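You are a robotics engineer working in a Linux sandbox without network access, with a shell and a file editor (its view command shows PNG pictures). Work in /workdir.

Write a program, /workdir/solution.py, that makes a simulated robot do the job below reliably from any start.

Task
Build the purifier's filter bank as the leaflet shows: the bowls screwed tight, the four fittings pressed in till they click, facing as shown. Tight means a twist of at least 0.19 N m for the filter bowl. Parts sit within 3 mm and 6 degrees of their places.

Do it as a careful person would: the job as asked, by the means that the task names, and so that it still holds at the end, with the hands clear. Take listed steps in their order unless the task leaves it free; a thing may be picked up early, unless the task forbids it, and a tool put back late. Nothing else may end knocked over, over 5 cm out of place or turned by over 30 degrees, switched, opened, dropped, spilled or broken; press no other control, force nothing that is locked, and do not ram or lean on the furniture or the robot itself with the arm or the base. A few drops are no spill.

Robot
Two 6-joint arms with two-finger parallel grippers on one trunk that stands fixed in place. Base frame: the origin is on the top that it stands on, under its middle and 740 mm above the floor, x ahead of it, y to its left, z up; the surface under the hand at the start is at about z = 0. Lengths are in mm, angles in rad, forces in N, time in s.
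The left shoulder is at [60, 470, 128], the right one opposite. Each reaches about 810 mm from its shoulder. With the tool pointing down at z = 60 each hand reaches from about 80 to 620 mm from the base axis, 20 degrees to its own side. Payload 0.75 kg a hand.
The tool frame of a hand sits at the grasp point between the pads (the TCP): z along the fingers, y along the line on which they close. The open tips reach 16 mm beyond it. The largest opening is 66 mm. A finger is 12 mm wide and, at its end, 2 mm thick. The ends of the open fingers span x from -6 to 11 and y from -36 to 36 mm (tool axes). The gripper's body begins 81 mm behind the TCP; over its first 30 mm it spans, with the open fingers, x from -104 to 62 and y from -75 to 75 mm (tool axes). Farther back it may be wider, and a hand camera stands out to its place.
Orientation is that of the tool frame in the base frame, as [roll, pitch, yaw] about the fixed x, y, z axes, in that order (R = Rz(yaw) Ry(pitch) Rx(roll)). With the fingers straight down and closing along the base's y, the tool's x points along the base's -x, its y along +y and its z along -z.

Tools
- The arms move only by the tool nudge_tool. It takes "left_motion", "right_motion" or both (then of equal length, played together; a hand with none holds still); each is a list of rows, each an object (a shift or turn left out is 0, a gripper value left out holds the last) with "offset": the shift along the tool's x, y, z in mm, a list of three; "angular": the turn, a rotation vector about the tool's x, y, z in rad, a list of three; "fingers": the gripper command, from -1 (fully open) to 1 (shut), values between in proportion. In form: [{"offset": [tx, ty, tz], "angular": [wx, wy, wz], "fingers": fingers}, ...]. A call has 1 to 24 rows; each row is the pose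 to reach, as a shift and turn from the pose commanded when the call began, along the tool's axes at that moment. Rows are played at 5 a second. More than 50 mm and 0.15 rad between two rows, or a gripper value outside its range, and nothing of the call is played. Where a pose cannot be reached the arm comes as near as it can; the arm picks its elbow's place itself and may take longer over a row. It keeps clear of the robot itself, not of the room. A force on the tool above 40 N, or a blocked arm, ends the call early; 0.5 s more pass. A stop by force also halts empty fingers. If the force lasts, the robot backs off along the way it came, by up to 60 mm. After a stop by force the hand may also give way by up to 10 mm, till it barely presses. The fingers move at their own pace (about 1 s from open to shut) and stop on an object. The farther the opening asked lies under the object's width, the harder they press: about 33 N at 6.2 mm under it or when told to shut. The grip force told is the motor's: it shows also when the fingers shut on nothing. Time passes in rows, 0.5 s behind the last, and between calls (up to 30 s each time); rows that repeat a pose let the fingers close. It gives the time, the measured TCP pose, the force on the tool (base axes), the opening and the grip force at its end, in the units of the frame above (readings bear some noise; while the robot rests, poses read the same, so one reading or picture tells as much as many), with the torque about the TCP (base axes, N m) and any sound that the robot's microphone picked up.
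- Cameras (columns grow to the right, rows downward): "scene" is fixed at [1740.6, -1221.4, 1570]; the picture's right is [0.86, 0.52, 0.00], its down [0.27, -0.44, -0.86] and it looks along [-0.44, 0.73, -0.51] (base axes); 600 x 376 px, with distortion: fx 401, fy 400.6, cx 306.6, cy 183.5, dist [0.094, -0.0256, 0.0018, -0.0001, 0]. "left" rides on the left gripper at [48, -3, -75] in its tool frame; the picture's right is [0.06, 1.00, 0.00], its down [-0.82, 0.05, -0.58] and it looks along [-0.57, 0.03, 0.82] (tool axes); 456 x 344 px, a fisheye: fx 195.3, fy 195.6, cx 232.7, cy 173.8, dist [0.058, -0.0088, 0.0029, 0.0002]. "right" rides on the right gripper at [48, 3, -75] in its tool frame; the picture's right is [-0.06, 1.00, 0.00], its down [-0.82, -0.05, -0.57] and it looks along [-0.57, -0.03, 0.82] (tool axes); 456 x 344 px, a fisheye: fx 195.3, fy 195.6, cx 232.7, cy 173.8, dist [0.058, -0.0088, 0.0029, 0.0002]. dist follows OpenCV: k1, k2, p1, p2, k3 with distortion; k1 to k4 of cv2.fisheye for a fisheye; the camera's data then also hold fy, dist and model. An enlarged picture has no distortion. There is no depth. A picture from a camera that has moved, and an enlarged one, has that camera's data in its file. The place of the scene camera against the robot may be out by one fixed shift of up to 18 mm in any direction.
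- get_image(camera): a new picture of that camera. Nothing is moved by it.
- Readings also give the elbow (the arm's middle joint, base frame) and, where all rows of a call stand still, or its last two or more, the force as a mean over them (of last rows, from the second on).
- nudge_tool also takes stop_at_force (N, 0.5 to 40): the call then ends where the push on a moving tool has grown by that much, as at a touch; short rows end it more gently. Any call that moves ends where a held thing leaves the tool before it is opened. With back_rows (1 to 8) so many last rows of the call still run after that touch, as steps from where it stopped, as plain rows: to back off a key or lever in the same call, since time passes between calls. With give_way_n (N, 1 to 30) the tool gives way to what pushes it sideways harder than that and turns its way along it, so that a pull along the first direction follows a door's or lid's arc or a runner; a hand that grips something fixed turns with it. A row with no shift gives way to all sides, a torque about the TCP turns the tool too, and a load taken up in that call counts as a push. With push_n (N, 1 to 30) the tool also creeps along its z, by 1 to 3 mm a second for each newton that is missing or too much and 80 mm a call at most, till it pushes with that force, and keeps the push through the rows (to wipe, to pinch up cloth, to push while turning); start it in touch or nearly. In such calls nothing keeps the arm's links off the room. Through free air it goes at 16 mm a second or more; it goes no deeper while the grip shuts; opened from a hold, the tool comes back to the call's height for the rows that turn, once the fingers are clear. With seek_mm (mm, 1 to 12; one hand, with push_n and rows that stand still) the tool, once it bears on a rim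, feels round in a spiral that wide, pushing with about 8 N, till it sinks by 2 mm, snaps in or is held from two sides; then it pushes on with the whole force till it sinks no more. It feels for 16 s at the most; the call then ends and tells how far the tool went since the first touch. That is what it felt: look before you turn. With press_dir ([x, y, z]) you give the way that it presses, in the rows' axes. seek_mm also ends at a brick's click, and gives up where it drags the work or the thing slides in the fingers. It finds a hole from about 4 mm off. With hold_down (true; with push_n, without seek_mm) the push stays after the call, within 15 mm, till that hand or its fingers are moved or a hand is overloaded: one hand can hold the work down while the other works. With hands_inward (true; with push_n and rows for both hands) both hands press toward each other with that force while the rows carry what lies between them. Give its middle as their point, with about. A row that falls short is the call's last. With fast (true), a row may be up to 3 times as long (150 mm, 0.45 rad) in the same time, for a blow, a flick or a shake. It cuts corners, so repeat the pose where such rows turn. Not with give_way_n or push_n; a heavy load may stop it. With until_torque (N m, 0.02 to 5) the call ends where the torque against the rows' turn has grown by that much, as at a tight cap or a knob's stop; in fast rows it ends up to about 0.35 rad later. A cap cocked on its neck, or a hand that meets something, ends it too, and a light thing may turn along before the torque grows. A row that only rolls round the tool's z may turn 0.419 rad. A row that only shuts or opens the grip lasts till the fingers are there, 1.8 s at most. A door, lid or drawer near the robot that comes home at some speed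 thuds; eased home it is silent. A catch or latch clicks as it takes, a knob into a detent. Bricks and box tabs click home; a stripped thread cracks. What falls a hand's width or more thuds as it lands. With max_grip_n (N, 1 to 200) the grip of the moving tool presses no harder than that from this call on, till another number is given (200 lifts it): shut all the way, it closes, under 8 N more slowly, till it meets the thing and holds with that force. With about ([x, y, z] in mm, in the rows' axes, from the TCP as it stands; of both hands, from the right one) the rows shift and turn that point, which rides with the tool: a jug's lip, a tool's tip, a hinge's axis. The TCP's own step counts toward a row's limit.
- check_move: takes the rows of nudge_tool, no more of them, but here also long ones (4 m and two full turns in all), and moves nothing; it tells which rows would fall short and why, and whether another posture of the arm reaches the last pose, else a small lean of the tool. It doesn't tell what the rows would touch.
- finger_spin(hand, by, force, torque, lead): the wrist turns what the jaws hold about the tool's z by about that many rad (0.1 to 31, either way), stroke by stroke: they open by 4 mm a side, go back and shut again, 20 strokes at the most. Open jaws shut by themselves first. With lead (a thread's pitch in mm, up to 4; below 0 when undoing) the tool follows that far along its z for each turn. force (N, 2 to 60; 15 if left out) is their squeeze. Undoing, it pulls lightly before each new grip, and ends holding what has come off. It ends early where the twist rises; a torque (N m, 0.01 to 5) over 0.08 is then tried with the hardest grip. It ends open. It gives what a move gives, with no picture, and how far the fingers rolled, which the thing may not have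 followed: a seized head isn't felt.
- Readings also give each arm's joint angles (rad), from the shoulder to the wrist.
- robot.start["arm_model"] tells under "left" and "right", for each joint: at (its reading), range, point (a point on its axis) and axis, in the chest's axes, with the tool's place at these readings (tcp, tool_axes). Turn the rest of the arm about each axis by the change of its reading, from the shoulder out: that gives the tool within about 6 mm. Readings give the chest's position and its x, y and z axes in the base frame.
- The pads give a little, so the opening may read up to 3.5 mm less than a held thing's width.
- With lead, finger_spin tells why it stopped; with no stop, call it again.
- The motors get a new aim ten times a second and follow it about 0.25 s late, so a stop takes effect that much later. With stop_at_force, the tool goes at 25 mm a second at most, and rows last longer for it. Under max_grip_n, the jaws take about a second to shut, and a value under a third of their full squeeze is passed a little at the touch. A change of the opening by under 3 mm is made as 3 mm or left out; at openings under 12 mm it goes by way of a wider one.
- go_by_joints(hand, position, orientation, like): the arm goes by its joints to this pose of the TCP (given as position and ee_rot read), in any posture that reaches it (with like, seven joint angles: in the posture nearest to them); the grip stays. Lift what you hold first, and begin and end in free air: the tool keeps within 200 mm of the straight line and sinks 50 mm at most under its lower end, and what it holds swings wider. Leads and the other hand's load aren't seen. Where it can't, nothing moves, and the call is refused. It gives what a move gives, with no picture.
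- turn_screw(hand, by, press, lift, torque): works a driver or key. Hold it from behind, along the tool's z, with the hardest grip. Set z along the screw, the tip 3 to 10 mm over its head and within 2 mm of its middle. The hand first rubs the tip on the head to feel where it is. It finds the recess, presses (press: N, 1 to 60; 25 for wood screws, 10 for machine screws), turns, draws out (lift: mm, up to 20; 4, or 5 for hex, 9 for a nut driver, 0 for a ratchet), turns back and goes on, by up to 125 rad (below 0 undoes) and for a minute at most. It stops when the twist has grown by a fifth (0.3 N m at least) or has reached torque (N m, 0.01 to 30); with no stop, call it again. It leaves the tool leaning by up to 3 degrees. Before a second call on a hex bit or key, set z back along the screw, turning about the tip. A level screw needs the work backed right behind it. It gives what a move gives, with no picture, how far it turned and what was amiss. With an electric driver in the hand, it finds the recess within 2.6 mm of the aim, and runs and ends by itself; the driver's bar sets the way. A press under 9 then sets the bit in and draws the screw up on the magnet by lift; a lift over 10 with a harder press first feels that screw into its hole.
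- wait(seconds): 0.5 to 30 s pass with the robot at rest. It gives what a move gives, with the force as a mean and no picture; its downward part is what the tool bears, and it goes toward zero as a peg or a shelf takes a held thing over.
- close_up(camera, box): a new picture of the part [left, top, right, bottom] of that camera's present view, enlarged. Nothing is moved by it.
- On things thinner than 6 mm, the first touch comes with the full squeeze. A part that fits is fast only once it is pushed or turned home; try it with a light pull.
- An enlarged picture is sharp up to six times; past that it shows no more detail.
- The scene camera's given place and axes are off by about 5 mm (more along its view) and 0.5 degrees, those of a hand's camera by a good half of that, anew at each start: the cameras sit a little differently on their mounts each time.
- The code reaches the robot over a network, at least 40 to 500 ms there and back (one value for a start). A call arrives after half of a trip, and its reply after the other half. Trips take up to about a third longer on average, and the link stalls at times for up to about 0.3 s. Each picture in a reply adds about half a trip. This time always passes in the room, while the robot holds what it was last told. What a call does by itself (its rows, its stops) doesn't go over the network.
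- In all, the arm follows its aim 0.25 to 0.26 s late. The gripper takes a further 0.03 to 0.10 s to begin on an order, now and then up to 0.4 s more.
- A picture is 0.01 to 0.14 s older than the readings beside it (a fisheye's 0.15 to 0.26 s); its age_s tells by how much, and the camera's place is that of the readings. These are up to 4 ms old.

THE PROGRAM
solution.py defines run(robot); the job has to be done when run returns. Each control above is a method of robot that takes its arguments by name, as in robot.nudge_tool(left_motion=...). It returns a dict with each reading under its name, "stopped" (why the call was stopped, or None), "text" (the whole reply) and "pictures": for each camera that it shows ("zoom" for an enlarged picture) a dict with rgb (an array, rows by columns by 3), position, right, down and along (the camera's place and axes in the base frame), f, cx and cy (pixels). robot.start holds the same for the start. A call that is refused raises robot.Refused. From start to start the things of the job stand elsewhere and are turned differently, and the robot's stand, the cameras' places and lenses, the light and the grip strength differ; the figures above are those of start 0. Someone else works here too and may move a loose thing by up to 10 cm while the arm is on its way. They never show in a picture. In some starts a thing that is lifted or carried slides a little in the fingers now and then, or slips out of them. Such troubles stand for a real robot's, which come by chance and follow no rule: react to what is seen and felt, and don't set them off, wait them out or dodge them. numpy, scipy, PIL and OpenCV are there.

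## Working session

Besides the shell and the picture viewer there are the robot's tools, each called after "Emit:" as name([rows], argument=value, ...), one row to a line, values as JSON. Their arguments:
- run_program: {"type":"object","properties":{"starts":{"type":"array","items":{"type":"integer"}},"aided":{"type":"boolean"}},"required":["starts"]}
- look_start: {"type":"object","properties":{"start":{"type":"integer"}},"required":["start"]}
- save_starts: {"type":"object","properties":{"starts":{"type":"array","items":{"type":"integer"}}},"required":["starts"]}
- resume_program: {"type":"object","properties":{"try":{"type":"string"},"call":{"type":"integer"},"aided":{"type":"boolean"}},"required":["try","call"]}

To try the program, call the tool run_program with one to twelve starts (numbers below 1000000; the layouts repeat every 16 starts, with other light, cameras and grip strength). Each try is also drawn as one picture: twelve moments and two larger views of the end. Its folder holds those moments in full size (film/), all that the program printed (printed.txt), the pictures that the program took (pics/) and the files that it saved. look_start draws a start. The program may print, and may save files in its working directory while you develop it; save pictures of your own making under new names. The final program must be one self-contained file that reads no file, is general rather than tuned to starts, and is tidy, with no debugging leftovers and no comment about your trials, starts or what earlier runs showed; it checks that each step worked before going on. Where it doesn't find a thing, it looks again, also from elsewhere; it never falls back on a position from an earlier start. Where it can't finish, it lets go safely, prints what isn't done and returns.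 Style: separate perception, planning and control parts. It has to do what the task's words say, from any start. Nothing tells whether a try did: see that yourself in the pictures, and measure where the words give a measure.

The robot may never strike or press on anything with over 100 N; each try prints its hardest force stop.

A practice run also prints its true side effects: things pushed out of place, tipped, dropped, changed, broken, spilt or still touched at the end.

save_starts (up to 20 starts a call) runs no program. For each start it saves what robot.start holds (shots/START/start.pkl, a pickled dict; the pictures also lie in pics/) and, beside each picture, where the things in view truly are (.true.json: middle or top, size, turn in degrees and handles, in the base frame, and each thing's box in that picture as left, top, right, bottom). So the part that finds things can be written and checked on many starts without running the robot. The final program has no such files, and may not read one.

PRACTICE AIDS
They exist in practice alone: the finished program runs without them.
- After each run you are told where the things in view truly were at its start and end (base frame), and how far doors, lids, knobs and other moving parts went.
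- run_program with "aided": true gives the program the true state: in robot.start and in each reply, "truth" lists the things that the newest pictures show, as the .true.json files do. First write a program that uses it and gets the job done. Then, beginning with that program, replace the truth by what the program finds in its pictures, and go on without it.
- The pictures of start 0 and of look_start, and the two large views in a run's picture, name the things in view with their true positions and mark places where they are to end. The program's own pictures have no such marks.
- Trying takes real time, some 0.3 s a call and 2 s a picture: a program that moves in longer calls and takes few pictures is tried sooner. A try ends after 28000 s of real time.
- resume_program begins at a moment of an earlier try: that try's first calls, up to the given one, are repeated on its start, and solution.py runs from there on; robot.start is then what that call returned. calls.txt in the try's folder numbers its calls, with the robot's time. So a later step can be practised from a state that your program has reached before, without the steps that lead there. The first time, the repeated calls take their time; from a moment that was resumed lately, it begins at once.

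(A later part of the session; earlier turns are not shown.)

```bash
cd /workdir; cat src/60_planning.py
```

```text
# ======================================================================================
# Planning
# ======================================================================================

BACK_OFF = 55.0   # how far a hand stands back along its axis before and after a grasp
HOVER = 13.0      # how far a part stands over its seat while it is looked at
LIFT = 32.0       # how far a part is raised straight up from where it stood
LEAST_ROOM, TIGHT_ROOM = 1.0, -2.0   # the room to spare round a hand as a rule, and at a pinch
DRAG_OPENING = 4.0
WORKING_X = 405.0


class Room:
    """The space that some bodies take up."""

    def __init__(self, bodies):
        solids = [(*body.pose.at([a, b]), radius) for body in bodies for a, b, radius in body.shape.solids]
        a, b, self.radii = (np.array(column) for column in zip(*solids, (-Z * 999, -Z * 998, 0)))
        self.starts, self.axes, self.lengths = a, unit(b - a), np.linalg.norm(b - a, axis=1)
        faces = [np.c_[f[:, :3] @ body.pose.R.T, f[:, 3] - f[:, :3] @ body.pose.R.T @ body.pose.p]
                 for body in bodies for f in body.shape.faces] + [np.array([[0, 0, 1, 999]])]
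        self.faces, self.firsts = np.vstack(faces), np.cumsum([0] + [len(f) for f in faces[:-1]])

    def distances(self, points):
        heights = points @ self.axes.T - (self.starts * self.axes).sum(1)
        squares = (points ** 2).sum(1)[:, None] - 2 * points @ self.starts.T + (self.starts ** 2).sum(1)
        radial = np.sqrt(np.maximum(squares - heights ** 2, 0)) - self.radii
        axial = np.maximum(-heights, heights - self.lengths) - 0.6
        rounds = np.maximum(radial, axial)
        rounds = np.where((radial > 0) & (axial > 0), np.hypot(radial, axial), rounds)
        blocks = np.maximum.reduceat(points @ self.faces[:, :3].T + self.faces[:, 3], self.firsts, axis=1)
        return np.minimum(rounds.min(1), blocks.min(1))

    def hand_clearance(self, tool, opening):
        points, needs = hand_points(round(opening))
        return float((self.distances(tool.at(points)) - needs).min())

    def clearance(self, arm, tool, opening, floor=TRAY_RIM, load=None):
        """The least room round an arm and its load; that round its links counts half. The fingertips
        may go down to a floor, which is known well; all else keeps above a tray's rim round that floor."""
        points, needs = hand_points(round(opening))
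        heights = tool.at(points)[:, 2] - needs - np.where(points[:, 2] > -12, floor - 3, min(floor + 8, TRAY_RIM))
        links, radii = arm.kinematics.links(tool)
        least = min(self.hand_clearance(tool, opening), heights.min(), (self.distances(links) - radii).min() / 2,
                    links[-1, 2] - 60)
        if load:
            skin = (tool @ load.hold).at(load.part.kind.shape.skin)
            least = min(least, self.distances(skin).min(), skin[:, 2].min() - TRAY_RIM)
        return float(least)


def posture_cost(arm, tool):
    """How awkward a pose is for an arm, without bound where it cannot be taken."""
    kinematics = arm.kinematics
    stretch = kinematics.stretch(tool)
    if stretch > 594:
        return np.inf
    q = arm.model.readings(tool)
    if q[4] < 0.3 or np.any(q < kinematics.LOW + 0.08) or np.any(q > kinematics.HIGH - 0.08):
        return np.inf
    return (max(stretch - 545, 0) / 25) ** 2 + (q[3] / 1.6) ** 2 + (q[5] / 2.5) ** 2 + (max(0.7 - q[4], 0) / 0.4) ** 2


def crowding_cost(clearance, least=LEAST_ROOM):
    return np.inf if clearance < least else (max(9 - clearance, 0) / 3.3) ** 2


def repeat_cost(tool, miss):
    """How much speaks against a pose for being like one at which a grasp has failed."""
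    twist = miss.twist_to(tool)
    return 4 * max(1 - np.linalg.norm(twist[:3]) / 25 - np.linalg.norm(twist[3:]), 0)


def backed(tool, distance=BACK_OFF):
    return tool.shifted(-distance * tool.axis)


def clear_of(kind, tool):
    """The poses by which a hand leaves a part. From a seal, the fingers first go straight up."""
    return [tool.shifted(Z * 9), backed(tool.shifted(Z * 9), BACK_OFF - 9)] if kind is SEAL else [backed(tool)]


def opened(width, stand):
    """The opening with which a part is met or left: narrow on the crowded head and for one that lies."""
    return min(width + (15 if not stand.seat and is_upright(stand.poses[0]) else 9), FULL_OPENING)


def cheapest(options, further_cost):
    """Of pairs of first cost and option, the pair that is least once a further cost is added."""
    best = (np.inf, None)
    for cost, option in sorted(options, key=lambda pair: pair[0]):
        if cost >= best[0]:
            break
        best = min(best, (cost + further_cost(option), option), key=lambda pair: pair[0])
    return best


@dataclass(eq=False)
class Stand:
    """Where a part stands or is to stand: poses that are as good as each other, how far it goes
    straight up from there to get clear, and its seat if that is on the head. A final stand is
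    one at which it is pressed home. The misses are those of the part that stands there."""

    poses: list
    rise: float = LIFT
    seat: tuple = None
    final: bool = False
    misses: tuple = ()

    @cached_property
    def ups(self):
        """The upward direction in the part's frame, for each pose."""
        return np.array([pose.R[2] for pose in self.poses])


@dataclass
class Move:
    """One carry of a part: the arm, the pose to which its grasp refers, and where the part goes."""

    cost: float
    arm: Arm = None
    part: Part = None
    pose: Pose = None
    grasp: Grasp = None
    target: Stand = None


class Planner:
    """Chooses grasps, postures and paths that keep the arms clear of the world and of each other."""

    REGRASP_COST = 5.0

    def __init__(self, world, arms):
        self.world, self.arms, self.least_room = world, arms, LEAST_ROOM

    def other(self, arm):
        return self.arms[1 - self.arms.index(arm)]

    def room(self, but=None):
        return Room(self.world.bodies(but))

    def room_with_other_arm(self, arm):
        other = self.other(arm)
        elbow, wrist = other.kinematics.chain(other.kinematics.inverse(other.tool))[2][2:4]
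        bodies = [Body(hand_shape(round(other.opening)), other.tool), Body(Shape(solids=[(elbow, wrist, 42)]), Pose())]
        return Room(self.world.bodies() + bodies)

    # -- stands --------------------------------------------------------------------------

    def stand_of(self, part):
        rise = part.kind.entries[0] + HOVER - part.pose.p[2] if part.seat else LIFT
        return Stand(part.kind.alike(self.world.pose_of(part)), rise, part.seat, misses=part.misses)

    def stand_on(self, kind, seat, final=True, yaw=None):
        z = TUBE_TOP + 5 if kind is SEAL else LOOSE if kind.clicks and not final else kind.home
        pose = self.world.head @ upright((*seat, z), (kind.facing or 0.0) if yaw is None else yaw)
        return Stand(kind.alike(pose), kind.entries[0] + HOVER - z, seat, final)

    def free_spots(self, room):
        """The roomiest points of the trays and of the table round them."""
        middles = np.array([tray.p for tray in self.world.trays] + [self.world.head.p])
        low, high = middles.min(0) - 70, middles.max(0) + 70
        points = np.array([self.world.surface((x, y, 0)) for x in np.arange(280, high[0], 20)
                           for y in np.arange(low[1], high[1], 20)])
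        free, spots = np.minimum(room.distances(points + 5 * Z), 90), []
        while len(spots) < 8 and free.max() > 30:
            spots.append(points[free.argmax()])
            free[np.linalg.norm(points - spots[-1], axis=1) < 90] = 0
        return spots

    def stations(self, part):
        """The stands at which a part can be put down to be taken again in another way. One that has
        fallen over may be laid down again."""
        kind, world, yaws = part.kind, self.world, np.arange(0, 360, 30) * DEG
        taken = [other.seat for other in world.parts if other is not part]
        seats = [seat for seat in (PORTS if kind.clicks else SOCKETS if kind is TUBE else []) if seat not in taken]
        stands = [self.stand_on(kind, seat, False, yaw) for seat in seats
                  for yaw in (yaws + 15 * DEG if kind.facing is not None else [0.0])
                  if seat != part.seat or kind.facing is not None and abs(wrap(yaw - part.pose.yaw)) > 20 * DEG]
        room = self.room(part)
        spots = self.free_spots(room) + [world.surface(point) for point in world.head.at([(112, y, 0) for y in (-30, 0, 30, 60)])]
        poses = [Pose(spot) for spot in spots if kind.radius > 15 or part.fallen and kind.facing is None]
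        if part.fallen:
            attitudes = kind.attitudes[:1] if kind.facing is None else [part.pose.R, *kind.attitudes[:2]]
            poses += [kind.laid(turn(Z * yaw) @ axes, spot) for spot, axes, yaw in product(spots[:8], attitudes, yaws)]
        return stands + [Stand(kind.alike(pose)) for pose in poses if room.distances(pose.at(kind.shape.skin)).min() > 8]

    # -- picking and placing -------------------------------------------------------------

    def access(self, arm, kind, stand, grasp, room, least_room):
        """The cost of the best way for an arm to be at a stand with a grasp, and the part's pose then."""
        floor = min(stand.poses[0].at(kind.shape.skin)[:, 2].min() - 1, TRAY_RIM)
        fingers, jaws = (stand.ups @ grasp.tool.R[:, [2, 1]]).T
        poses = [stand.poses[i] for i in np.flatnonzero((fingers < -0.3) & (np.abs(jaws) < 0.7))]

        def postures(pose):
            tool = pose @ grasp.tool
            cost = posture_cost(arm, tool)
            if cost < np.inf:
                cost = max(cost, posture_cost(arm, backed(tool)), posture_cost(arm, tool.shifted(Z * stand.rise)))
                cost += sum(repeat_cost(tool.shifted(-pose.at(kind.middle)), miss) for miss in stand.misses)
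            return cost + (0.0 if is_upright(pose) else 6 * tool.R[2, 1] ** 2)

        def crowding(pose):
            tool, least = pose @ grasp.tool, np.inf
            steps = [(backed(tool, d), opened(grasp.width, stand)) for d in (0, 18, 36, BACK_OFF)]
            steps += [(tool.shifted(Z * z), grasp.width) for z in np.linspace(0, stand.rise, int(stand.rise / 25) + 2)]
            for step, opening in steps:
                least = min(least, room.clearance(arm, step, opening, floor))
                if least < least_room:
                    break
            return crowding_cost(least, least_room)

        return cheapest([(postures(pose), pose) for pose in poses], crowding)

    def pushing(self, part):
        """The best way to push a seal down its tube."""
        world, kind = self.world, part.kind
        room = Room([Body(LEAFLET.shape, world.leaflet)]
                    + [world.body_of(other) for other in world.parts if other.pose and other.seat != part.seat])
        stand = Stand(kind.alike(world.head @ upright((*part.seat, kind.home))), TUBE_TOP + HOVER - kind.home, part.seat)
        askew = part.pose.axis[2] < np.cos(6 * DEG)
        pushes = SEAL_SLIDES if part.pose.p[2] > SLID + (-1 if askew else 4) else SEAL_PRESSES
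        ways = [(*self.access(arm, kind, stand, push, room, self.least_room), arm, push)
                for arm, push in product(self.arms, pushes)]
        cost, pose, arm, push = min(ways, key=lambda way: way[0] + way[3].cost)
        return Move(cost, arm, part, pose, push, stand) if cost < np.inf else Move(cost)

    def route(self, part, target, bound=np.inf):
        """The first carry of the cheapest way, under a bound, to get a part to a stand: straight or by
        stations. The search goes from stands to ways of holding and on to stands, and weighs each such
        step only when its turn has come."""
        kind, room, source = part.kind, self.room(part), self.stand_of(part)
        ways = list(product(self.arms, kind.grasps + (kind.spare_grasps if part.fallen or part.hangs else [])))
        stands, reached, queue, order = [target] + self.stations(part), {source}, [], counter()

        def offer(cost, stand, way, node, first, weighed=False):
            if cost < bound and node not in reached:
                heappush(queue, (cost, next(order), stand, way, node, first, weighed))

        for way in ways:
            offer(way[1].cost, source, way, way, None)
        while queue:
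            cost, _, stand, way, node, first, weighed = heappop(queue)
            if node in reached:
                continue
            if not weighed:
                least_room = self.least_room if stand in (source, target) else max(self.least_room, TIGHT_ROOM + 1)
                more, pose = self.access(way[0], kind, stand, way[1], room, least_room)
                offer(cost + more, stand, way, node, first or Move(0, way[0], part, pose, way[1]), True)
                continue
            reached.add(node)
            if node is target:
                return replace(first, cost=cost)
            for end in stands if node is way else ():
                offer(cost + self.REGRASP_COST * (end is not target), end, way, end, replace(first, target=first.target or end))
            for other in ways if node is stand else ():
                offer(cost + other[1].cost, stand, other, other, first)
        return Move(np.inf)

    def dragging(self, part):
        """The best arm, with the first and last pose of its fingertips, to draw a fallen part into the open."""
        room, skin = self.room(part), part.pose.at(part.kind.shape.skin)
        top = skin[skin[:, 2] > skin[:, 2].max() - 6].mean(0)
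        step = max(circle(np.zeros(3), Z, 32, 16), key=lambda way: -0.15 * way[0] * (top[0] > 550) + sum(
            room.distances(skin + share * way).min() for share in (0.25, 0.5, 1)))
        tools = [(arm, Pose(top - R @ (TIP_X, 0, TIP_Z), R)) for arm, heading, lean in
                 product(self.arms, range(-90, 91, 30), (5, 20, 35)) for R in [tool_axes(heading * DEG, lean * DEG)]]

        def crowding(way):
            arm, tool = way
            return crowding_cost(min(room.clearance(arm, pose, DRAG_OPENING, 0)
                                     for pose in (backed(tool), tool, tool.shifted(step))), TIGHT_ROOM)

        way = cheapest([(max(posture_cost(arm, pose) for pose in (backed(tool), tool, tool.shifted(step))) + lean_of(tool),
                         (arm, tool)) for arm, tool in tools], crowding)[1]
        return way and (*way, way[1].shifted(step))

    def landing(self, arm, stands):
        """Of some stands, the one at which an arm best puts down its load, and the load's pose there."""
        load, room = arm.load, self.room()
        grasp = Grasp(load.hold.inverse(), load.width)
        options = [(*self.access(arm, load.part.kind, stand, grasp, room, TIGHT_ROOM), stand) for stand in stands]
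        cost, pose, stand = min(options, key=lambda option: option[0], default=(np.inf, None, None))
        return (stand, pose) if cost < np.inf else None

    # -- shifting the head ---------------------------------------------------------------

    def forks(self, goal, world=None):
        """For each arm a way to straddle the head so that it can be slid to a pose, or None."""
        world = world or self.world
        start = world.head
        heads = [start.twisted(start.twist_to(goal) * share) for share in np.linspace(0, 1, 5)]
        rooms = [Room(world.with_head_at(head).bodies()) for head in heads]
        choice = WALL_FORKS + (BOWL_FORKS if all(world.is_done(BOWL, seat) for seat in SOCKETS) else [])
        found = []
        for arm in self.arms:
            def crowding(fork):
                steps = [(room, head @ fork.tool) for room, head in zip(rooms, heads)]
                steps += [(room, backed(tool, d)) for room, tool in (steps[0], steps[-1]) for d in (25, BACK_OFF)]
                return crowding_cost(min(room.clearance(arm, tool, fork.width) for room, tool in steps))

            options = [(fork.cost + max(posture_cost(arm, backed(head @ fork.tool, d))
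                                        for head, d in product((start, goal), (0, BACK_OFF))), fork)
                       for fork in choice if fork.tool.p[1] * arm.sign > 0]
            found.append(cheapest(options, crowding)[1])
        return found if all(found) else None

    def working_place(self):
        """The nearest place to the robot, down to where both arms reach all seats well, to which the
        head can be slid without touching the leaflet, and from which it can be slid back once built."""
        head, leaflet = self.world.head, Room([Body(LEAFLET.shape, self.world.leaflet)])
        built = copy(self.world)
        built.parts = [Part(kind, upright((*seat, kind.home), kind.facing or 0.0), seat, True) for kind, seat in STEPS]
        back = np.linspace((WALL_X - 2, -150, 2), (WALL_X - 2, 150, 2), 16)
        for x in np.arange(min(WORKING_X, head.p[0]), head.p[0] + 1, 5):
            goal = upright((x, head.p[1], 0))
            if leaflet.distances(goal.at(back)).min() > 10 and self.forks(goal) and self.forks(goal, built):
                return goal
        return head

    # -- screwing ------------------------------------------------------------------------

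    def stroke(self, part):
        """The best arm and grasp for turning a bowl, with the yaws between which it can swing. The
        steeper the hand stands, the better it feels the twist."""
        room, best = self.room(part), (np.inf, None)
        for arm, grasp in product(self.arms, grasps((0, 0, 97), 53, [0], (0, 8, 15, 22, 30, 40), 6.0)):
            toward = bearing(self.world.pose_of(part).p - arm.kinematics.shoulder) - self.world.head.yaw

            def fits(yaw):
                tools = [self.world.head @ upright((*part.seat, z), yaw) @ grasp.tool for z in (BOWL.home, THREAD_START)]
                return (all(posture_cost(arm, tool) < 2.6 for tool in [*tools, backed(tools[1])])
                        and room.clearance(arm, tools[0], FULL_OPENING) > 4)

            ends = [list(takewhile(fits, toward + way * np.arange(0, 126, 5) * DEG))[-1:] for way in (1, -1)]
            if all(ends) and ends[0][0] - ends[1][0] > 0.5:
                (first,), (last,) = ends
                best = min(best, (3.0 / (first - last) + 2.5 * lean_of(grasp.tool), (arm, grasp, first, last)),
                           key=lambda pair: pair[0])
        return best[1]

    # -- paths ---------------------------------------------------------------------------

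    def path(self, arm, goal, opening):
        """Joint readings, one a row, that take an arm to a pose: straight up, across by the
        joints and straight down, as low as leaves enough room."""
        room, start = self.room_with_other_arm(arm), arm.tool
        opening = max(opening, arm.opening)

        def clearance(tool):
            return room.clearance(arm, tool, opening, load=arm.load)

        ends = [(tool.p, clearance(tool)) for tool in (start, goal)]
        best = (-np.inf, None, None)
        for height, middle in product((0, 110, 150, 190, 240, 300), (False, True)):
            vias = [within_reach(arm, tool.shifted(Z * max(height - tool.p[2], 0))) for tool in (start, goal)]
            if middle:
                halfway = (vias[0].p + vias[1].p) / 2
                vias.insert(1, within_reach(arm, vias[0].twisted(vias[0].twist_to(vias[1]) / 2).shifted(
                    Z * 30 + X * max(420 - halfway[0], 0))))
            qs = arm.line(start, vias[0], arm.FAST)
            for a, b in zip(vias, vias[1:]):
                qs += arm.arc(a, b)
            qs += arm.line(vias[-1], goal, arm.FAST)
            if any(q[4] < 0.15 for q in qs):
                continue
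            qs = list(np.clip(qs, arm.kinematics.LOW + 0.02, arm.kinematics.HIGH - 0.02))
            tools = [arm.model.tool(q) for q in in_steps(qs, 2)]
            found = np.array([clearance(tool) for tool in tools])
            wanted = [min([18] + [free + 0.25 * np.linalg.norm(tool.p - p) for p, free in ends]) for tool in tools]
            spare = (found - wanted).min()
            if spare > -1.5:
                return qs
            best = max(best, (spare, found.min(), qs), key=lambda option: option[0])
        if best[2] is None or best[1] < min(2, *(free - 1 for _, free in ends)):
            raise Trouble(f"the {arm.side} arm has no clear way")
        return best[2]


def in_steps(qs, count):
    return qs[:1] + [a + (b - a) * (i + 1) / count for a, b in zip(qs, qs[1:]) for i in range(count)]


def parking(arm):
    return Pose((330, arm.sign * 440, 290), tool_axes(0, 0.1))


def viewpoint(arm, target, distance, heading=0.0, lean=0.2, roll=0.0):
    """A pose from which a hand points at a target, leaning further where it has to reach."""
    for lean in np.arange(lean, 1.15, 0.03):
        axes = tool_axes(bearing(target - arm.kinematics.shoulder) + arm.sign * heading, lean) @ turn(-Z * arm.sign * roll)
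        tool = Pose(target - axes[:, 2] * distance, axes)
        if arm.kinematics.stretch(tool) < 580:
            break
    return within_reach(arm, tool)


def within_reach(arm, tool, stretch=594.0):
    """A pose drawn toward the shoulder till the arm reaches it."""
    while arm.kinematics.stretch(tool) > stretch:
        tool = tool.shifted(4 * unit((arm.kinematics.shoulder - tool.p + arm.kinematics.HAND * tool.axis) * [1, 1, 0.1]))
    return tool
```

```bash
cd /workdir; cat src/45_tracking.py src/50_control.py
```

```text
# --------------------------------------------------------------------------------------
# Keeping the world up to date
# --------------------------------------------------------------------------------------

# The match from which on a search believes in a thing, in the order in which they are searched for.
LEAST_MATCH = {SEAL: 0.45, OUTLET: 0.14, INLET: 0.12, STOPPER: 0.3, CAP: 0.35, MINERAL: 0.38, CARBON: 0.38,
               TUBE: 0.38, GAUGE: 0.28, SEDIMENT: 0.4, BOWL: 0.2}
# The share of its edges and the match from which on a close view shows a part, and the share that leaves no doubt.
LEAST_FIT = {SEAL: (0.5, 0.18), OUTLET: (0.56, 0.18), INLET: (0.56, 0.18), STOPPER: (0.45, 0.18), CAP: (0.45, 0.15),
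             MINERAL: (0.42, 0.25), CARBON: (0.42, 0.25), TUBE: (0.48, 0.28), GAUGE: (0.46, 0.18), SEDIMENT: (0.42, 0.18),
             BOWL: (0.33, 0.08)}
SURE_SHARE = 0.66
LEAFLET_AREA = [[200, -220], [440, 220]]


def standing(kind, turned):
    """How a part stands on its tray, turned by up to so many degrees."""
    yaws = [0] if kind.facing is None else kind.facing / DEG + np.arange(-turned, turned + 1, 20)
    return [Rest(Pose(Z * (HOLDER_FLOOR if kind.clicks else TRAY_TOP)), np.array(yaws) * DEG)]


def lying(kind, attitudes):
    """How a part lies with some attitudes, turned any way."""
    yaws = np.arange(0, 180 if kind.reversible else 360, 9 if kind.height > 70 else 20) * DEG
    return [Rest(kind.laid(axes, Z * TRAY_TOP / 2), yaws[:1] if kind.facing is None and axes[2, 2] < -0.99 else yaws,
                 5.0 if kind.height > 70 else 3.5) for axes in attitudes]


def any_rests(kind, slants=(0,)):
    """All the ways in which a part may come to rest. Propped up on something, it slants by some degrees."""
    return standing(kind, 80 if kind is GAUGE else 180) + lying(
        kind, [turn(Y * slant * DEG) @ axes for slant in slants for axes in kind.attitudes])


def seatings(part, anywhere):
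    """The ways in which a part may be on its seat, each with the doubt about its tilt and height. It may sit
    askew, a fitting may have turned, and a seal may hang on its tube's end. If so told it may be stuck
    anywhere on its way down."""
    kind, level = part.kind, upright((*part.seat, part.pose.p[2]), part.pose.yaw)
    ways = [(part.pose, 0.05, 2.5)] if part.hangs else []
    ways += [(level, 0.015, 2.5), (level, 0.1, 4)]
    if kind.facing is not None:
        yaws = sorted(range(-160, 181, 20), key=abs)[1:9 if kind is GAUGE else None]
        ways += [(level @ upright((0, 0, 0), yaw * DEG), 0.015, 2.5) for yaw in yaws]
    if anywhere:
        ways += [(upright((*part.seat, z), level.yaw), 0.1, 4) for z in np.arange(kind.home, kind.entries[0], 12)]
    if kind is SEAL and (anywhere or level.p[2] > PERCH - 8):
        ways += [(Pose((*part.seat, TUBE_TOP) + 5.5 * np.cross(tilt, Z), turn(tilt)) @ Pose(-kind.middle), 0.2, 3)
                 for angle in (0.5, 0.9) for tilt in circle(np.zeros(3), Z, angle, 8)]
    return ways


def is_met(fit, share, count=20):
    return fit.count >= count and fit.share >= share


def shown(view, kind, pose):
    """How well a view bears out, by colour and edges, that a kind of thing has a pose."""
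    return float(match([Clues(view)], kind, pose, np.zeros((1, 3)), 0.6)[0])


def is_seen(view, kind, body, fit):
    least_share, least_match = LEAST_FIT[kind]
    return is_met(fit, least_share, 12) and shown(view, kind, body.pose) > least_match


def dial_first(view, pose):
    """A gauge's pose, turned round if a view shows its black back in the place of its white dial, or the reverse."""
    eye = pose.local(view.pose.p) - DIAL * Z
    pixels = view.pixels(pose.at(circle(DIAL * [np.sign(eye[0]), 1, 1], X, 8, 20)))
    if abs(eye[0]) - DIAL[0] < 0.15 * np.linalg.norm(eye) or not view.shows(pixels).all():
        return pose
    level = np.median(view.sample(view.rgb, pixels[None])[0].min(1)) / np.percentile(view.rgb.max(2), 75)
    return pose @ upright((0, 0, 0), np.pi) if (level < 0.35 if eye[0] > 0 else level > 0.72) else pose


def likeliest(view, kind, guesses, others=()):
    """The pose of a part that a view bears out best, or None. The first guess has the benefit of the
    doubt, as has a fit that stays near its guess. The others are tried only while none fits well."""
    best = (0.0, None)
    for rank, body in enumerate(guesses):
        prior = body.pose
        fit = locate(view, body, others)
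        note('  fit', kind.name, view.index, rank, fit.count, round(fit.share, 2), prior.twist_to(body.pose) * [1, 1, 1, 57, 57, 57], 'match', round(shown(view, kind, body.pose), 2)) if rank < 2 else None  #dev
        if is_seen(view, kind, body, fit):
            doubt = 0.05 * (rank > 0) + 0.012 * np.linalg.norm(body.pose.at(kind.middle) - prior.at(kind.middle))
            best = max(best, (fit.share - doubt, body.pose), key=lambda pair: pair[0])
        if best[0] > SURE_SHARE:
            break
    return best[1]


class Tracker:
    """Brings the world up to date from views."""

    def __init__(self, world):
        self.world = world

    def find_leaflet(self, views):
        clues = [Clues(view, self.world.bodies()) for view in views]
        found = search(clues, LEAFLET, [Rest(Pose(), np.arange(-30, 31, 4) * DEG, 9.0)], LEAFLET_AREA, least=0.3)
        note('leaflet', [(round(s, 2), p.p, round(p.yaw / DEG)) for s, p in found])  #dev
        self.world.leaflet = found[0][1] if found else None

    def find_parts(self, views, parts, area):
        """Searches an area for parts as they are laid out."""
        clues = [Clues(view, self.world.bodies()) for view in views]
        for kind, least in LEAST_MATCH.items():
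            wanted = [part for part in parts if part.kind is kind]
            rests = standing(kind, 20) + (lying(kind, kind.attitudes[:1]) if kind is BOWL else [])
            found = search(clues, kind, rests, area, len(wanted), least) if wanted else []
            if wanted: note('found', kind.name, len(wanted), [(round(s, 2), p.p.round(), round(p.axis[2], 1)) for s, p in found])  #dev
            for part, (_, pose) in zip(wanted, found):
                self.world.set(part, pose)

    def lookalikes(self, part):
        """The known things that a search could take for a part."""
        world, colour = self.world, part.kind.colour
        if colour not in BRIGHT_COLOURS:
            return world.bodies(part)
        return [Body(LEAFLET.shape, world.leaflet)] + [
            world.body_of(other) for other in world.parts if other.pose and other is not part
            and colour in (other.kind.colour, *dict(other.kind.trim))]

    def find_stray(self, views, part, area, phantoms):
        """Whether a missing part seems to rest, in whatever way, within an area."""
        clues = [Clues(view, self.lookalikes(part) + phantoms, 4.0) for view in views]
        least = LEAST_MATCH[part.kind] * (0.4 if part.kind.colour in BRIGHT_COLOURS else 0.8)
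        found = search(clues, part.kind, any_rests(part.kind), area, 1, least, alone=True)
        note('found', part.kind.name, 1, [(round(s, 2), p.p.round(), round(p.axis[2], 1)) for s, p in found])  #dev
        if found:
            self.world.set(part, found[0][1])
        return bool(found)

    def find_tray(self, views, area):
        clues = [Clues(view, self.world.bodies()) for view in views]
        found = search(clues, TRAY, [Rest(Pose(), np.arange(-15, 16, 3) * DEG, 6.0)], area, least=0.35)
        note('tray', [(round(s, 2), p.p, round(p.yaw / DEG)) for s, p in found])  #dev
        self.world.trays += [pose for _, pose in found]

    def note_holders(self):
        """Takes the trays' pegs and holders from the parts as they are laid out."""
        self.world.holders = [Body(HOLDER if part.kind.clicks else PEG, part.pose) for part in self.world.parts
                              if part.pose and is_upright(part.pose) and (part.kind.clicks or part.kind is TUBE)]

    def make_out(self, view, part):
        """Whether a close view shows a part about where a search has put it. It may lie in any way there."""
        kind, middle = part.kind, part.pose.at(part.kind.middle)[:2]
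        clues, least, guesses = [Clues(view, self.lookalikes(part), 3.0)], 0.5 * LEAST_MATCH[kind], []
        rests = any_rests(kind, (0, -12, 12) if kind.height > 70 else (0, -24, 24))
        rough = ranked(rough_matches(clues, kind, rests, [middle - 22, middle + 22], 0.5 * least), clues, kind, True)
        for score, pose, _ in ranked(polished(clues, kind, rough[:20]), clues, kind, True):
            if score > least and all(twist_length(pose.twist_to(other.pose)) > 80 for other in guesses):
                guesses.append(uncertain(kind.shape, pose, 2, 2, 4, 0.14, 0.14, 0.08, frame=Pose(pose.at(kind.middle))))
        return self.settle(view, part, likeliest(view, kind, guesses[:6], self.world.bodies(part)))

    def settle(self, view, part, pose):
        """Takes over the pose that a view has given for a loose part, if there is one."""
        if pose:
            pose = dial_first(view, pose) if part.kind is GAUGE else pose
            self.world.set(part, upright(pose.p, pose.yaw) if is_upright(pose) else pose)
        return bool(pose)

    def follow_head(self, view, load=None):
        """The head's pose as a view has it, which takes in the errors that the arm has there, or None.
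        Where little of it shows, that has to fit the better."""
        world = self.world
        others = world.part_bodies() + ([Body(load.part.kind.shape, view.tool @ load.hold)] if load else [])
        count = len(visible_edges(view, Body(HEAD.shape, world.head), others)[0])
        for shift, yaw in ((3, 0.015), (12, 0.08)) if count >= 45 else ((1.5, 0.007),):
            body = uncertain(HEAD.shape, world.head, shift, shift, 1, 0.004, 0.004, yaw)
            fit = locate(view, body, others)
            note('head', view.index, fit.count, round(fit.share, 2), world.head.twist_to(body.pose) * [1, 1, 1, 57, 57, 57])  #dev
            if is_met(fit, 0.42, 40) or is_met(fit, 0.58, 12):
                world.head = upright(body.pose.p * [1, 1, 0], body.pose.yaw)
                return body.pose
        return world.head if count < 14 else None

    def follow_loose(self, view, part):
        """Whether a part that rests on a tray or the table is still about where it was."""
        kind = part.kind
        tilt, yaw = (0.01, 0.0 if kind.facing is None else 0.15) if is_upright(part.pose) else (0.05, 0.1)
        body = uncertain(kind.shape, part.pose, 4, 4, 1.5, tilt, tilt, yaw, frame=Pose(part.pose.at(kind.middle)))
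        pose = likeliest(view, kind, [body], self.world.bodies(part))
        note('loose', kind.name, view.index, pose and part.pose.twist_to(pose) * [1, 1, 1, 57, 57, 57])  #dev
        return self.settle(view, part, pose)

    def follow_seated(self, view, head, part, anywhere=False):
        """Whether a part is on its seat of the head as this arm sees that."""
        kind, spin = part.kind, 0.0 if part.kind.facing is None else 0.12
        guesses = (uncertain(kind.shape, head @ pose, 0.6 + 6 * tilt, 0.6 + 6 * tilt, rise, tilt, tilt, spin)
                   for pose, tilt, rise in seatings(part, anywhere))
        others = [other for other in self.world.with_head_at(head).bodies(part) if kind is not BOWL or other.shape is HEAD.shape]
        pose = likeliest(view, kind, guesses, others)
        if pose:
            part.pose = head.inverse() @ pose
        note('seated', kind.name, view.index, pose and (part.pose.p - [*part.seat, 0], part.pose.axis[:2] * 57, 'yaw', round(part.pose.yaw / DEG, 1)))  #dev
        return bool(pose)

    def follow_load(self, view, load):
        """Whether a held part is in the hand, and how it lies there. It may have slid or turned in the fingers."""
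        kind, spin = load.part.kind, 0.02 if load.part.kind.facing is None else 0.05
        ways = [(scale, 0) for scale in ((0.25, 1, 3) if load.seen else (0.7, 3))]
        ways += [(0.7, yaw) for yaw in (-8, 8, -16, 16) if kind.facing is not None]
        guesses = (uncertain(kind.shape, view.tool @ load.hold @ upright((0, 0, 0), yaw * DEG), 2.5 * scale, 0.6, 2.5 * scale,
                             0.02, 0.06 * scale, spin * scale, frame=view.tool @ Pose(Z * 5)) for scale, yaw in ways)
        pose = likeliest(view, kind, guesses)
        hold = pose and view.tool.inverse() @ pose
        note('load', kind.name, view.index, pose and load.hold.twist_to(hold) * [1, 1, 1, 57, 57, 57])  #dev
        if hold and any(kind.shape.contains(hold.local(point), 8) for point in PADS):
            load.hold, load.seen = hold, True
            return True
        return False

# ======================================================================================
# Control
# ======================================================================================


class Trouble(Exception):
    """A step did not work out."""


class Stopped(Trouble):
    """A move was cut short."""


class HeadLost(Trouble):
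    """The head has to be searched for."""


class Cramped(Trouble):
    """No arm gets at something with the head where it is."""


class Hopeless(Exception):
    """The job cannot go on."""


class Link:
    """The calls to the robot, its latest readings and the sounds that it has heard."""

    ROWS_A_CALL = 24

    def __init__(self, robot):
        self.robot, self.readings, self.sounds = robot, robot.start, ""

    def call(self, name, **arguments):
        try:
            reply = getattr(self.robot, name)(**arguments)
        except self.robot.Refused as refusal:
            raise Trouble(f"the robot refused {name}: {refusal}") from None
        if "left_position" in reply:
            self.readings = reply
        self.sounds += str(reply.get("heard", ""))
        return reply

    def nudge(self, motions, opening=None, **options):
        """Sends, for one arm or for both, a list of commanded poses as rows."""
        fingers = {} if opening is None else {"fingers": float(np.clip(1 - 2 * opening / FULL_OPENING, -1, 1))}
        for first in range(0, max(map(len, motions.values())), self.ROWS_A_CALL):
            batches = {arm: poses[first:first + self.ROWS_A_CALL] for arm, poses in motions.items()}
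            rows = {f"{arm.side}_motion": [{"offset": step.p.tolist(), "angular": turn_vector(step.R).tolist(), **fingers}
                                           for step in (arm.commanded.inverse() @ pose for pose in batch)]
                    for arm, batch in batches.items()}
            stopped = self.call("nudge_tool", **rows, **options)["stopped"]
            for arm, batch in batches.items():
                arm.commanded = arm.kinematics.forward(arm.q - arm.sag) if stopped else batch[-1]
                arm.in_step = arm.in_step and not stopped
            if stopped:
                raise Stopped(stopped)


class Arm:
    """Moves one hand along true poses.

    A soft joint rests off its aim by a sag that wanders slowly, and trails it by a friction
    band in the way that it moves. Both are added to the aims, and the sag is learnt anew after
    each move through free air."""

    SAG = np.array([0.0, 0.022, 0.007, 0.0, 0.001, 0.0])
    BAND = np.array([0.002, 0.019, 0.005, 0.0015, 0.003, 0.002])
    STIFFNESS = np.array([200.0, 185.0, 315.0, 95.0, 150.0, 20.0])
    ROW_MM, ROW_RAD, ROW_TIME = 48.0, 0.145, 0.2
    FAST = 190.0
    BLOCKED = 12.0   # the upward force in N that friction alone does not account for
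    WIDE_BOX = (112, 4, 352, 204)

    def __init__(self, link, side):
        self.link, self.side, self.sign = link, side, 1 if side == "left" else -1
        start = link.robot.start
        self.kinematics = Kinematics(np.add(start["chest position"], start["arm_model"][side]["point"][1]))
        self.model = ArmModel(self.kinematics, self.read_pose().inverse() @ camera_pose(start["pictures"][side]))
        self.sag = self.SAG.copy()
        self.commanded, self.in_step = self.read_pose(), False
        self.load, self.cast = None, np.zeros(3)

    # -- readings ------------------------------------------------------------------------

    def reading(self, name):
        return self.link.readings[f"{self.side}_{name}"]

    def read_pose(self):
        return Pose(self.reading("position"), Rotation.from_euler("xyz", self.reading("ee_rot")).as_matrix())

    @property
    def q(self):
        return self.kinematics.inverse(self.read_pose())

    @property
    def tool(self):
        return self.model.tool(self.q)

    @property
    def opening(self):
        return self.reading("grip_width")

    @property
    def twist(self):
        """The torque in N m that resists a clockwise turn about the upright, from the wrist's roll."""
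        axis = self.read_pose().axis
        return float(np.dot(self.reading("ft_torque"), axis) / axis[2])

    def grips(self, width):
        return width - 4.5 < self.opening < width + 2

    def box_round(self, points, border):
        """The part of this hand's picture that takes in some points and some pixels round them."""
        lens = self.link.robot.start["pictures"][self.side]
        size = np.array(lens["rgb"].shape[1::-1])
        pixels = np.clip(lens_pixels(lens, self.tool @ self.model.mount, points), 0, size)
        low, high = pixels.min(0) - border, pixels.max(0) + border
        grow = np.maximum(76 - (high - low), 0) / 2
        return np.r_[np.maximum(low - grow, 0), np.minimum(high + grow, size)]

    def look(self, points=None, border=12):
        """A close view of some points from this hand's camera, or else a wide one."""
        box = self.WIDE_BOX if points is None else self.box_round(points, border)
        picture = self.link.call("close_up", camera=self.side, box=[int(round(b)) for b in box])["pictures"]["zoom"]
        q = self.model.readings_of(picture)
        view = View(picture, self.model.tool(q) @ self.model.mount, self.cast)
        view.q, view.tool = q, self.model.tool(q)
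        for piece in finger_pieces(self.opening, 1.5):
            view.cover(view.tool.at(piece), view.clear)
        return view

    # -- moves ---------------------------------------------------------------------------

    def travel(self, tool):
        """Goes to a pose by the joints, which also makes the commanded pose known."""
        commanded = self.kinematics.forward(self.model.readings(tool) - self.sag)
        reply = self.link.call("go_by_joints", hand=self.side, position=commanded.p.tolist(),
                               orientation=Rotation.from_matrix(commanded.R).as_euler("xyz").tolist())
        self.commanded, self.in_step = commanded, not reply["stopped"]
        if reply["stopped"]:
            self.commanded = self.kinematics.forward(self.q - self.sag)
            raise Stopped(reply["stopped"])

    def aims(self, path):
        """The joints' aims that make them go through some readings."""
        aims, anchor, way = [], self.q, np.zeros(6)
        for q in path:
            moving = np.abs(q - anchor) > 0.0012
            way = np.where(moving, np.sign(q - anchor), way)
            anchor = np.where(moving, q, anchor)
            aims.append(q - self.sag + way * self.BAND)
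        return aims

    def play(self, aims, opening=None, **options):
        """Sends joint aims, in rows that are short enough."""
        poses, last = [], self.commanded
        for aim in aims:
            pose = self.kinematics.forward(aim)
            twist = last.twist_to(pose)
            count = int(max(np.linalg.norm(twist[:3]) / self.ROW_MM, np.linalg.norm(twist[3:]) / self.ROW_RAD)) + 1
            poses += [last.twisted(twist * (i + 1) / count) for i in range(count)]
            last = pose
        self.link.nudge({self: poses}, opening, **options)

    def follow(self, path, rest=1, opening=None, free=True, **options):
        """Goes through joint readings, one a row. A free move is one that is not meant to touch."""
        aims = self.aims(path)
        self.play(aims + aims[-1:] * rest, opening, **options)
        if free and self.reading("wrist_force")[2] > self.BLOCKED:
            raise Stopped(f"the {self.side} hand has met something")
        if free:
            miss = self.q - path[-1]
            self.sag = self.SAG + np.clip(self.sag + 0.6 * miss - self.SAG, -0.012, 0.012)
            self.in_step = self.in_step and np.abs(miss).max() < 0.035

    def line(self, start, end, speed):
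        """The readings, one a row, along a straight line."""
        twist = start.twist_to(end)
        count = int(np.ceil(twist_length(twist) / (self.ROW_TIME * speed) - 0.01))
        return [self.model.readings(start.twisted(twist * (i + 1) / count)) for i in range(count)]

    def arc(self, start, end):
        """The readings, one a row, of a move in which all joints turn evenly."""
        a, b = self.model.readings(start), self.model.readings(end)
        tools = [self.kinematics.forward(q) for q in np.linspace(a, b, 7)]
        longest = max(twist_length(first.twist_to(second)) for first, second in zip(tools, tools[1:]))
        return list(np.linspace(a, b, int(6 * longest / (self.ROW_TIME * self.FAST)) + 2)[1:])

    def move(self, *poses, speed=150.0, **options):
        """Takes the tool along straight lines through these poses."""
        path = [q for a, b in zip((self.tool, *poses), poses) for q in self.line(a, b, speed)]
        self.follow(path or [self.model.readings(poses[-1])], **options)

    def settle(self, tool, point, tolerance, tries=3):
        """Corrects the hand till a point that it carries lies near enough to where this pose puts it."""
        for _ in range(tries):
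            if np.linalg.norm(self.tool.at(tool.local(point)) - point) < tolerance:
                return
            self.move(tool)

    def give(self, point, force):
        """How far the joints give when a point of the hand presses down with a force."""
        return self.kinematics.jacobian(self.q, point)[2] * -force / 1000 / self.STIFFNESS

    def hardness(self, point):
        """The force in N with which a point of the hand presses for each mm that it is held up."""
        return float(-1 / (self.kinematics.jacobian(self.q, point)[2] @ self.give(point, 1.0)))

    def press(self, tools, point, force):
        """Goes through poses, one a row, while a point of the hand presses down with a force."""
        aims = np.array(self.aims([self.model.readings(tool) for tool in tools])) + self.give(point, force)
        self.play([*aims, aims[-1]])

    def relax(self):
        """Takes the strain off the arm, so that it does not spring when it lets go."""
        self.move(self.tool, free=False)

    def grip(self, opening):
        self.link.nudge({self: [self.commanded] * 2}, opening)


def move_together(ends, speed):
    """Takes both hands along straight lines to their ends in the same time."""
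    starts = {arm: arm.tool for arm in ends}
    twists = {arm: starts[arm].twist_to(end) for arm, end in ends.items()}
    count = int(max(map(twist_length, twists.values())) / (Arm.ROW_TIME * speed)) + 1
    shares = [*np.linspace(0, 1, count + 1)[1:], 1.0]
    paths = {arm: [arm.model.readings(starts[arm].twisted(twists[arm] * share)) for share in shares] for arm in ends}
    next(iter(ends)).link.nudge({arm: [arm.kinematics.forward(aim) for aim in arm.aims(paths[arm])] for arm in ends})
```

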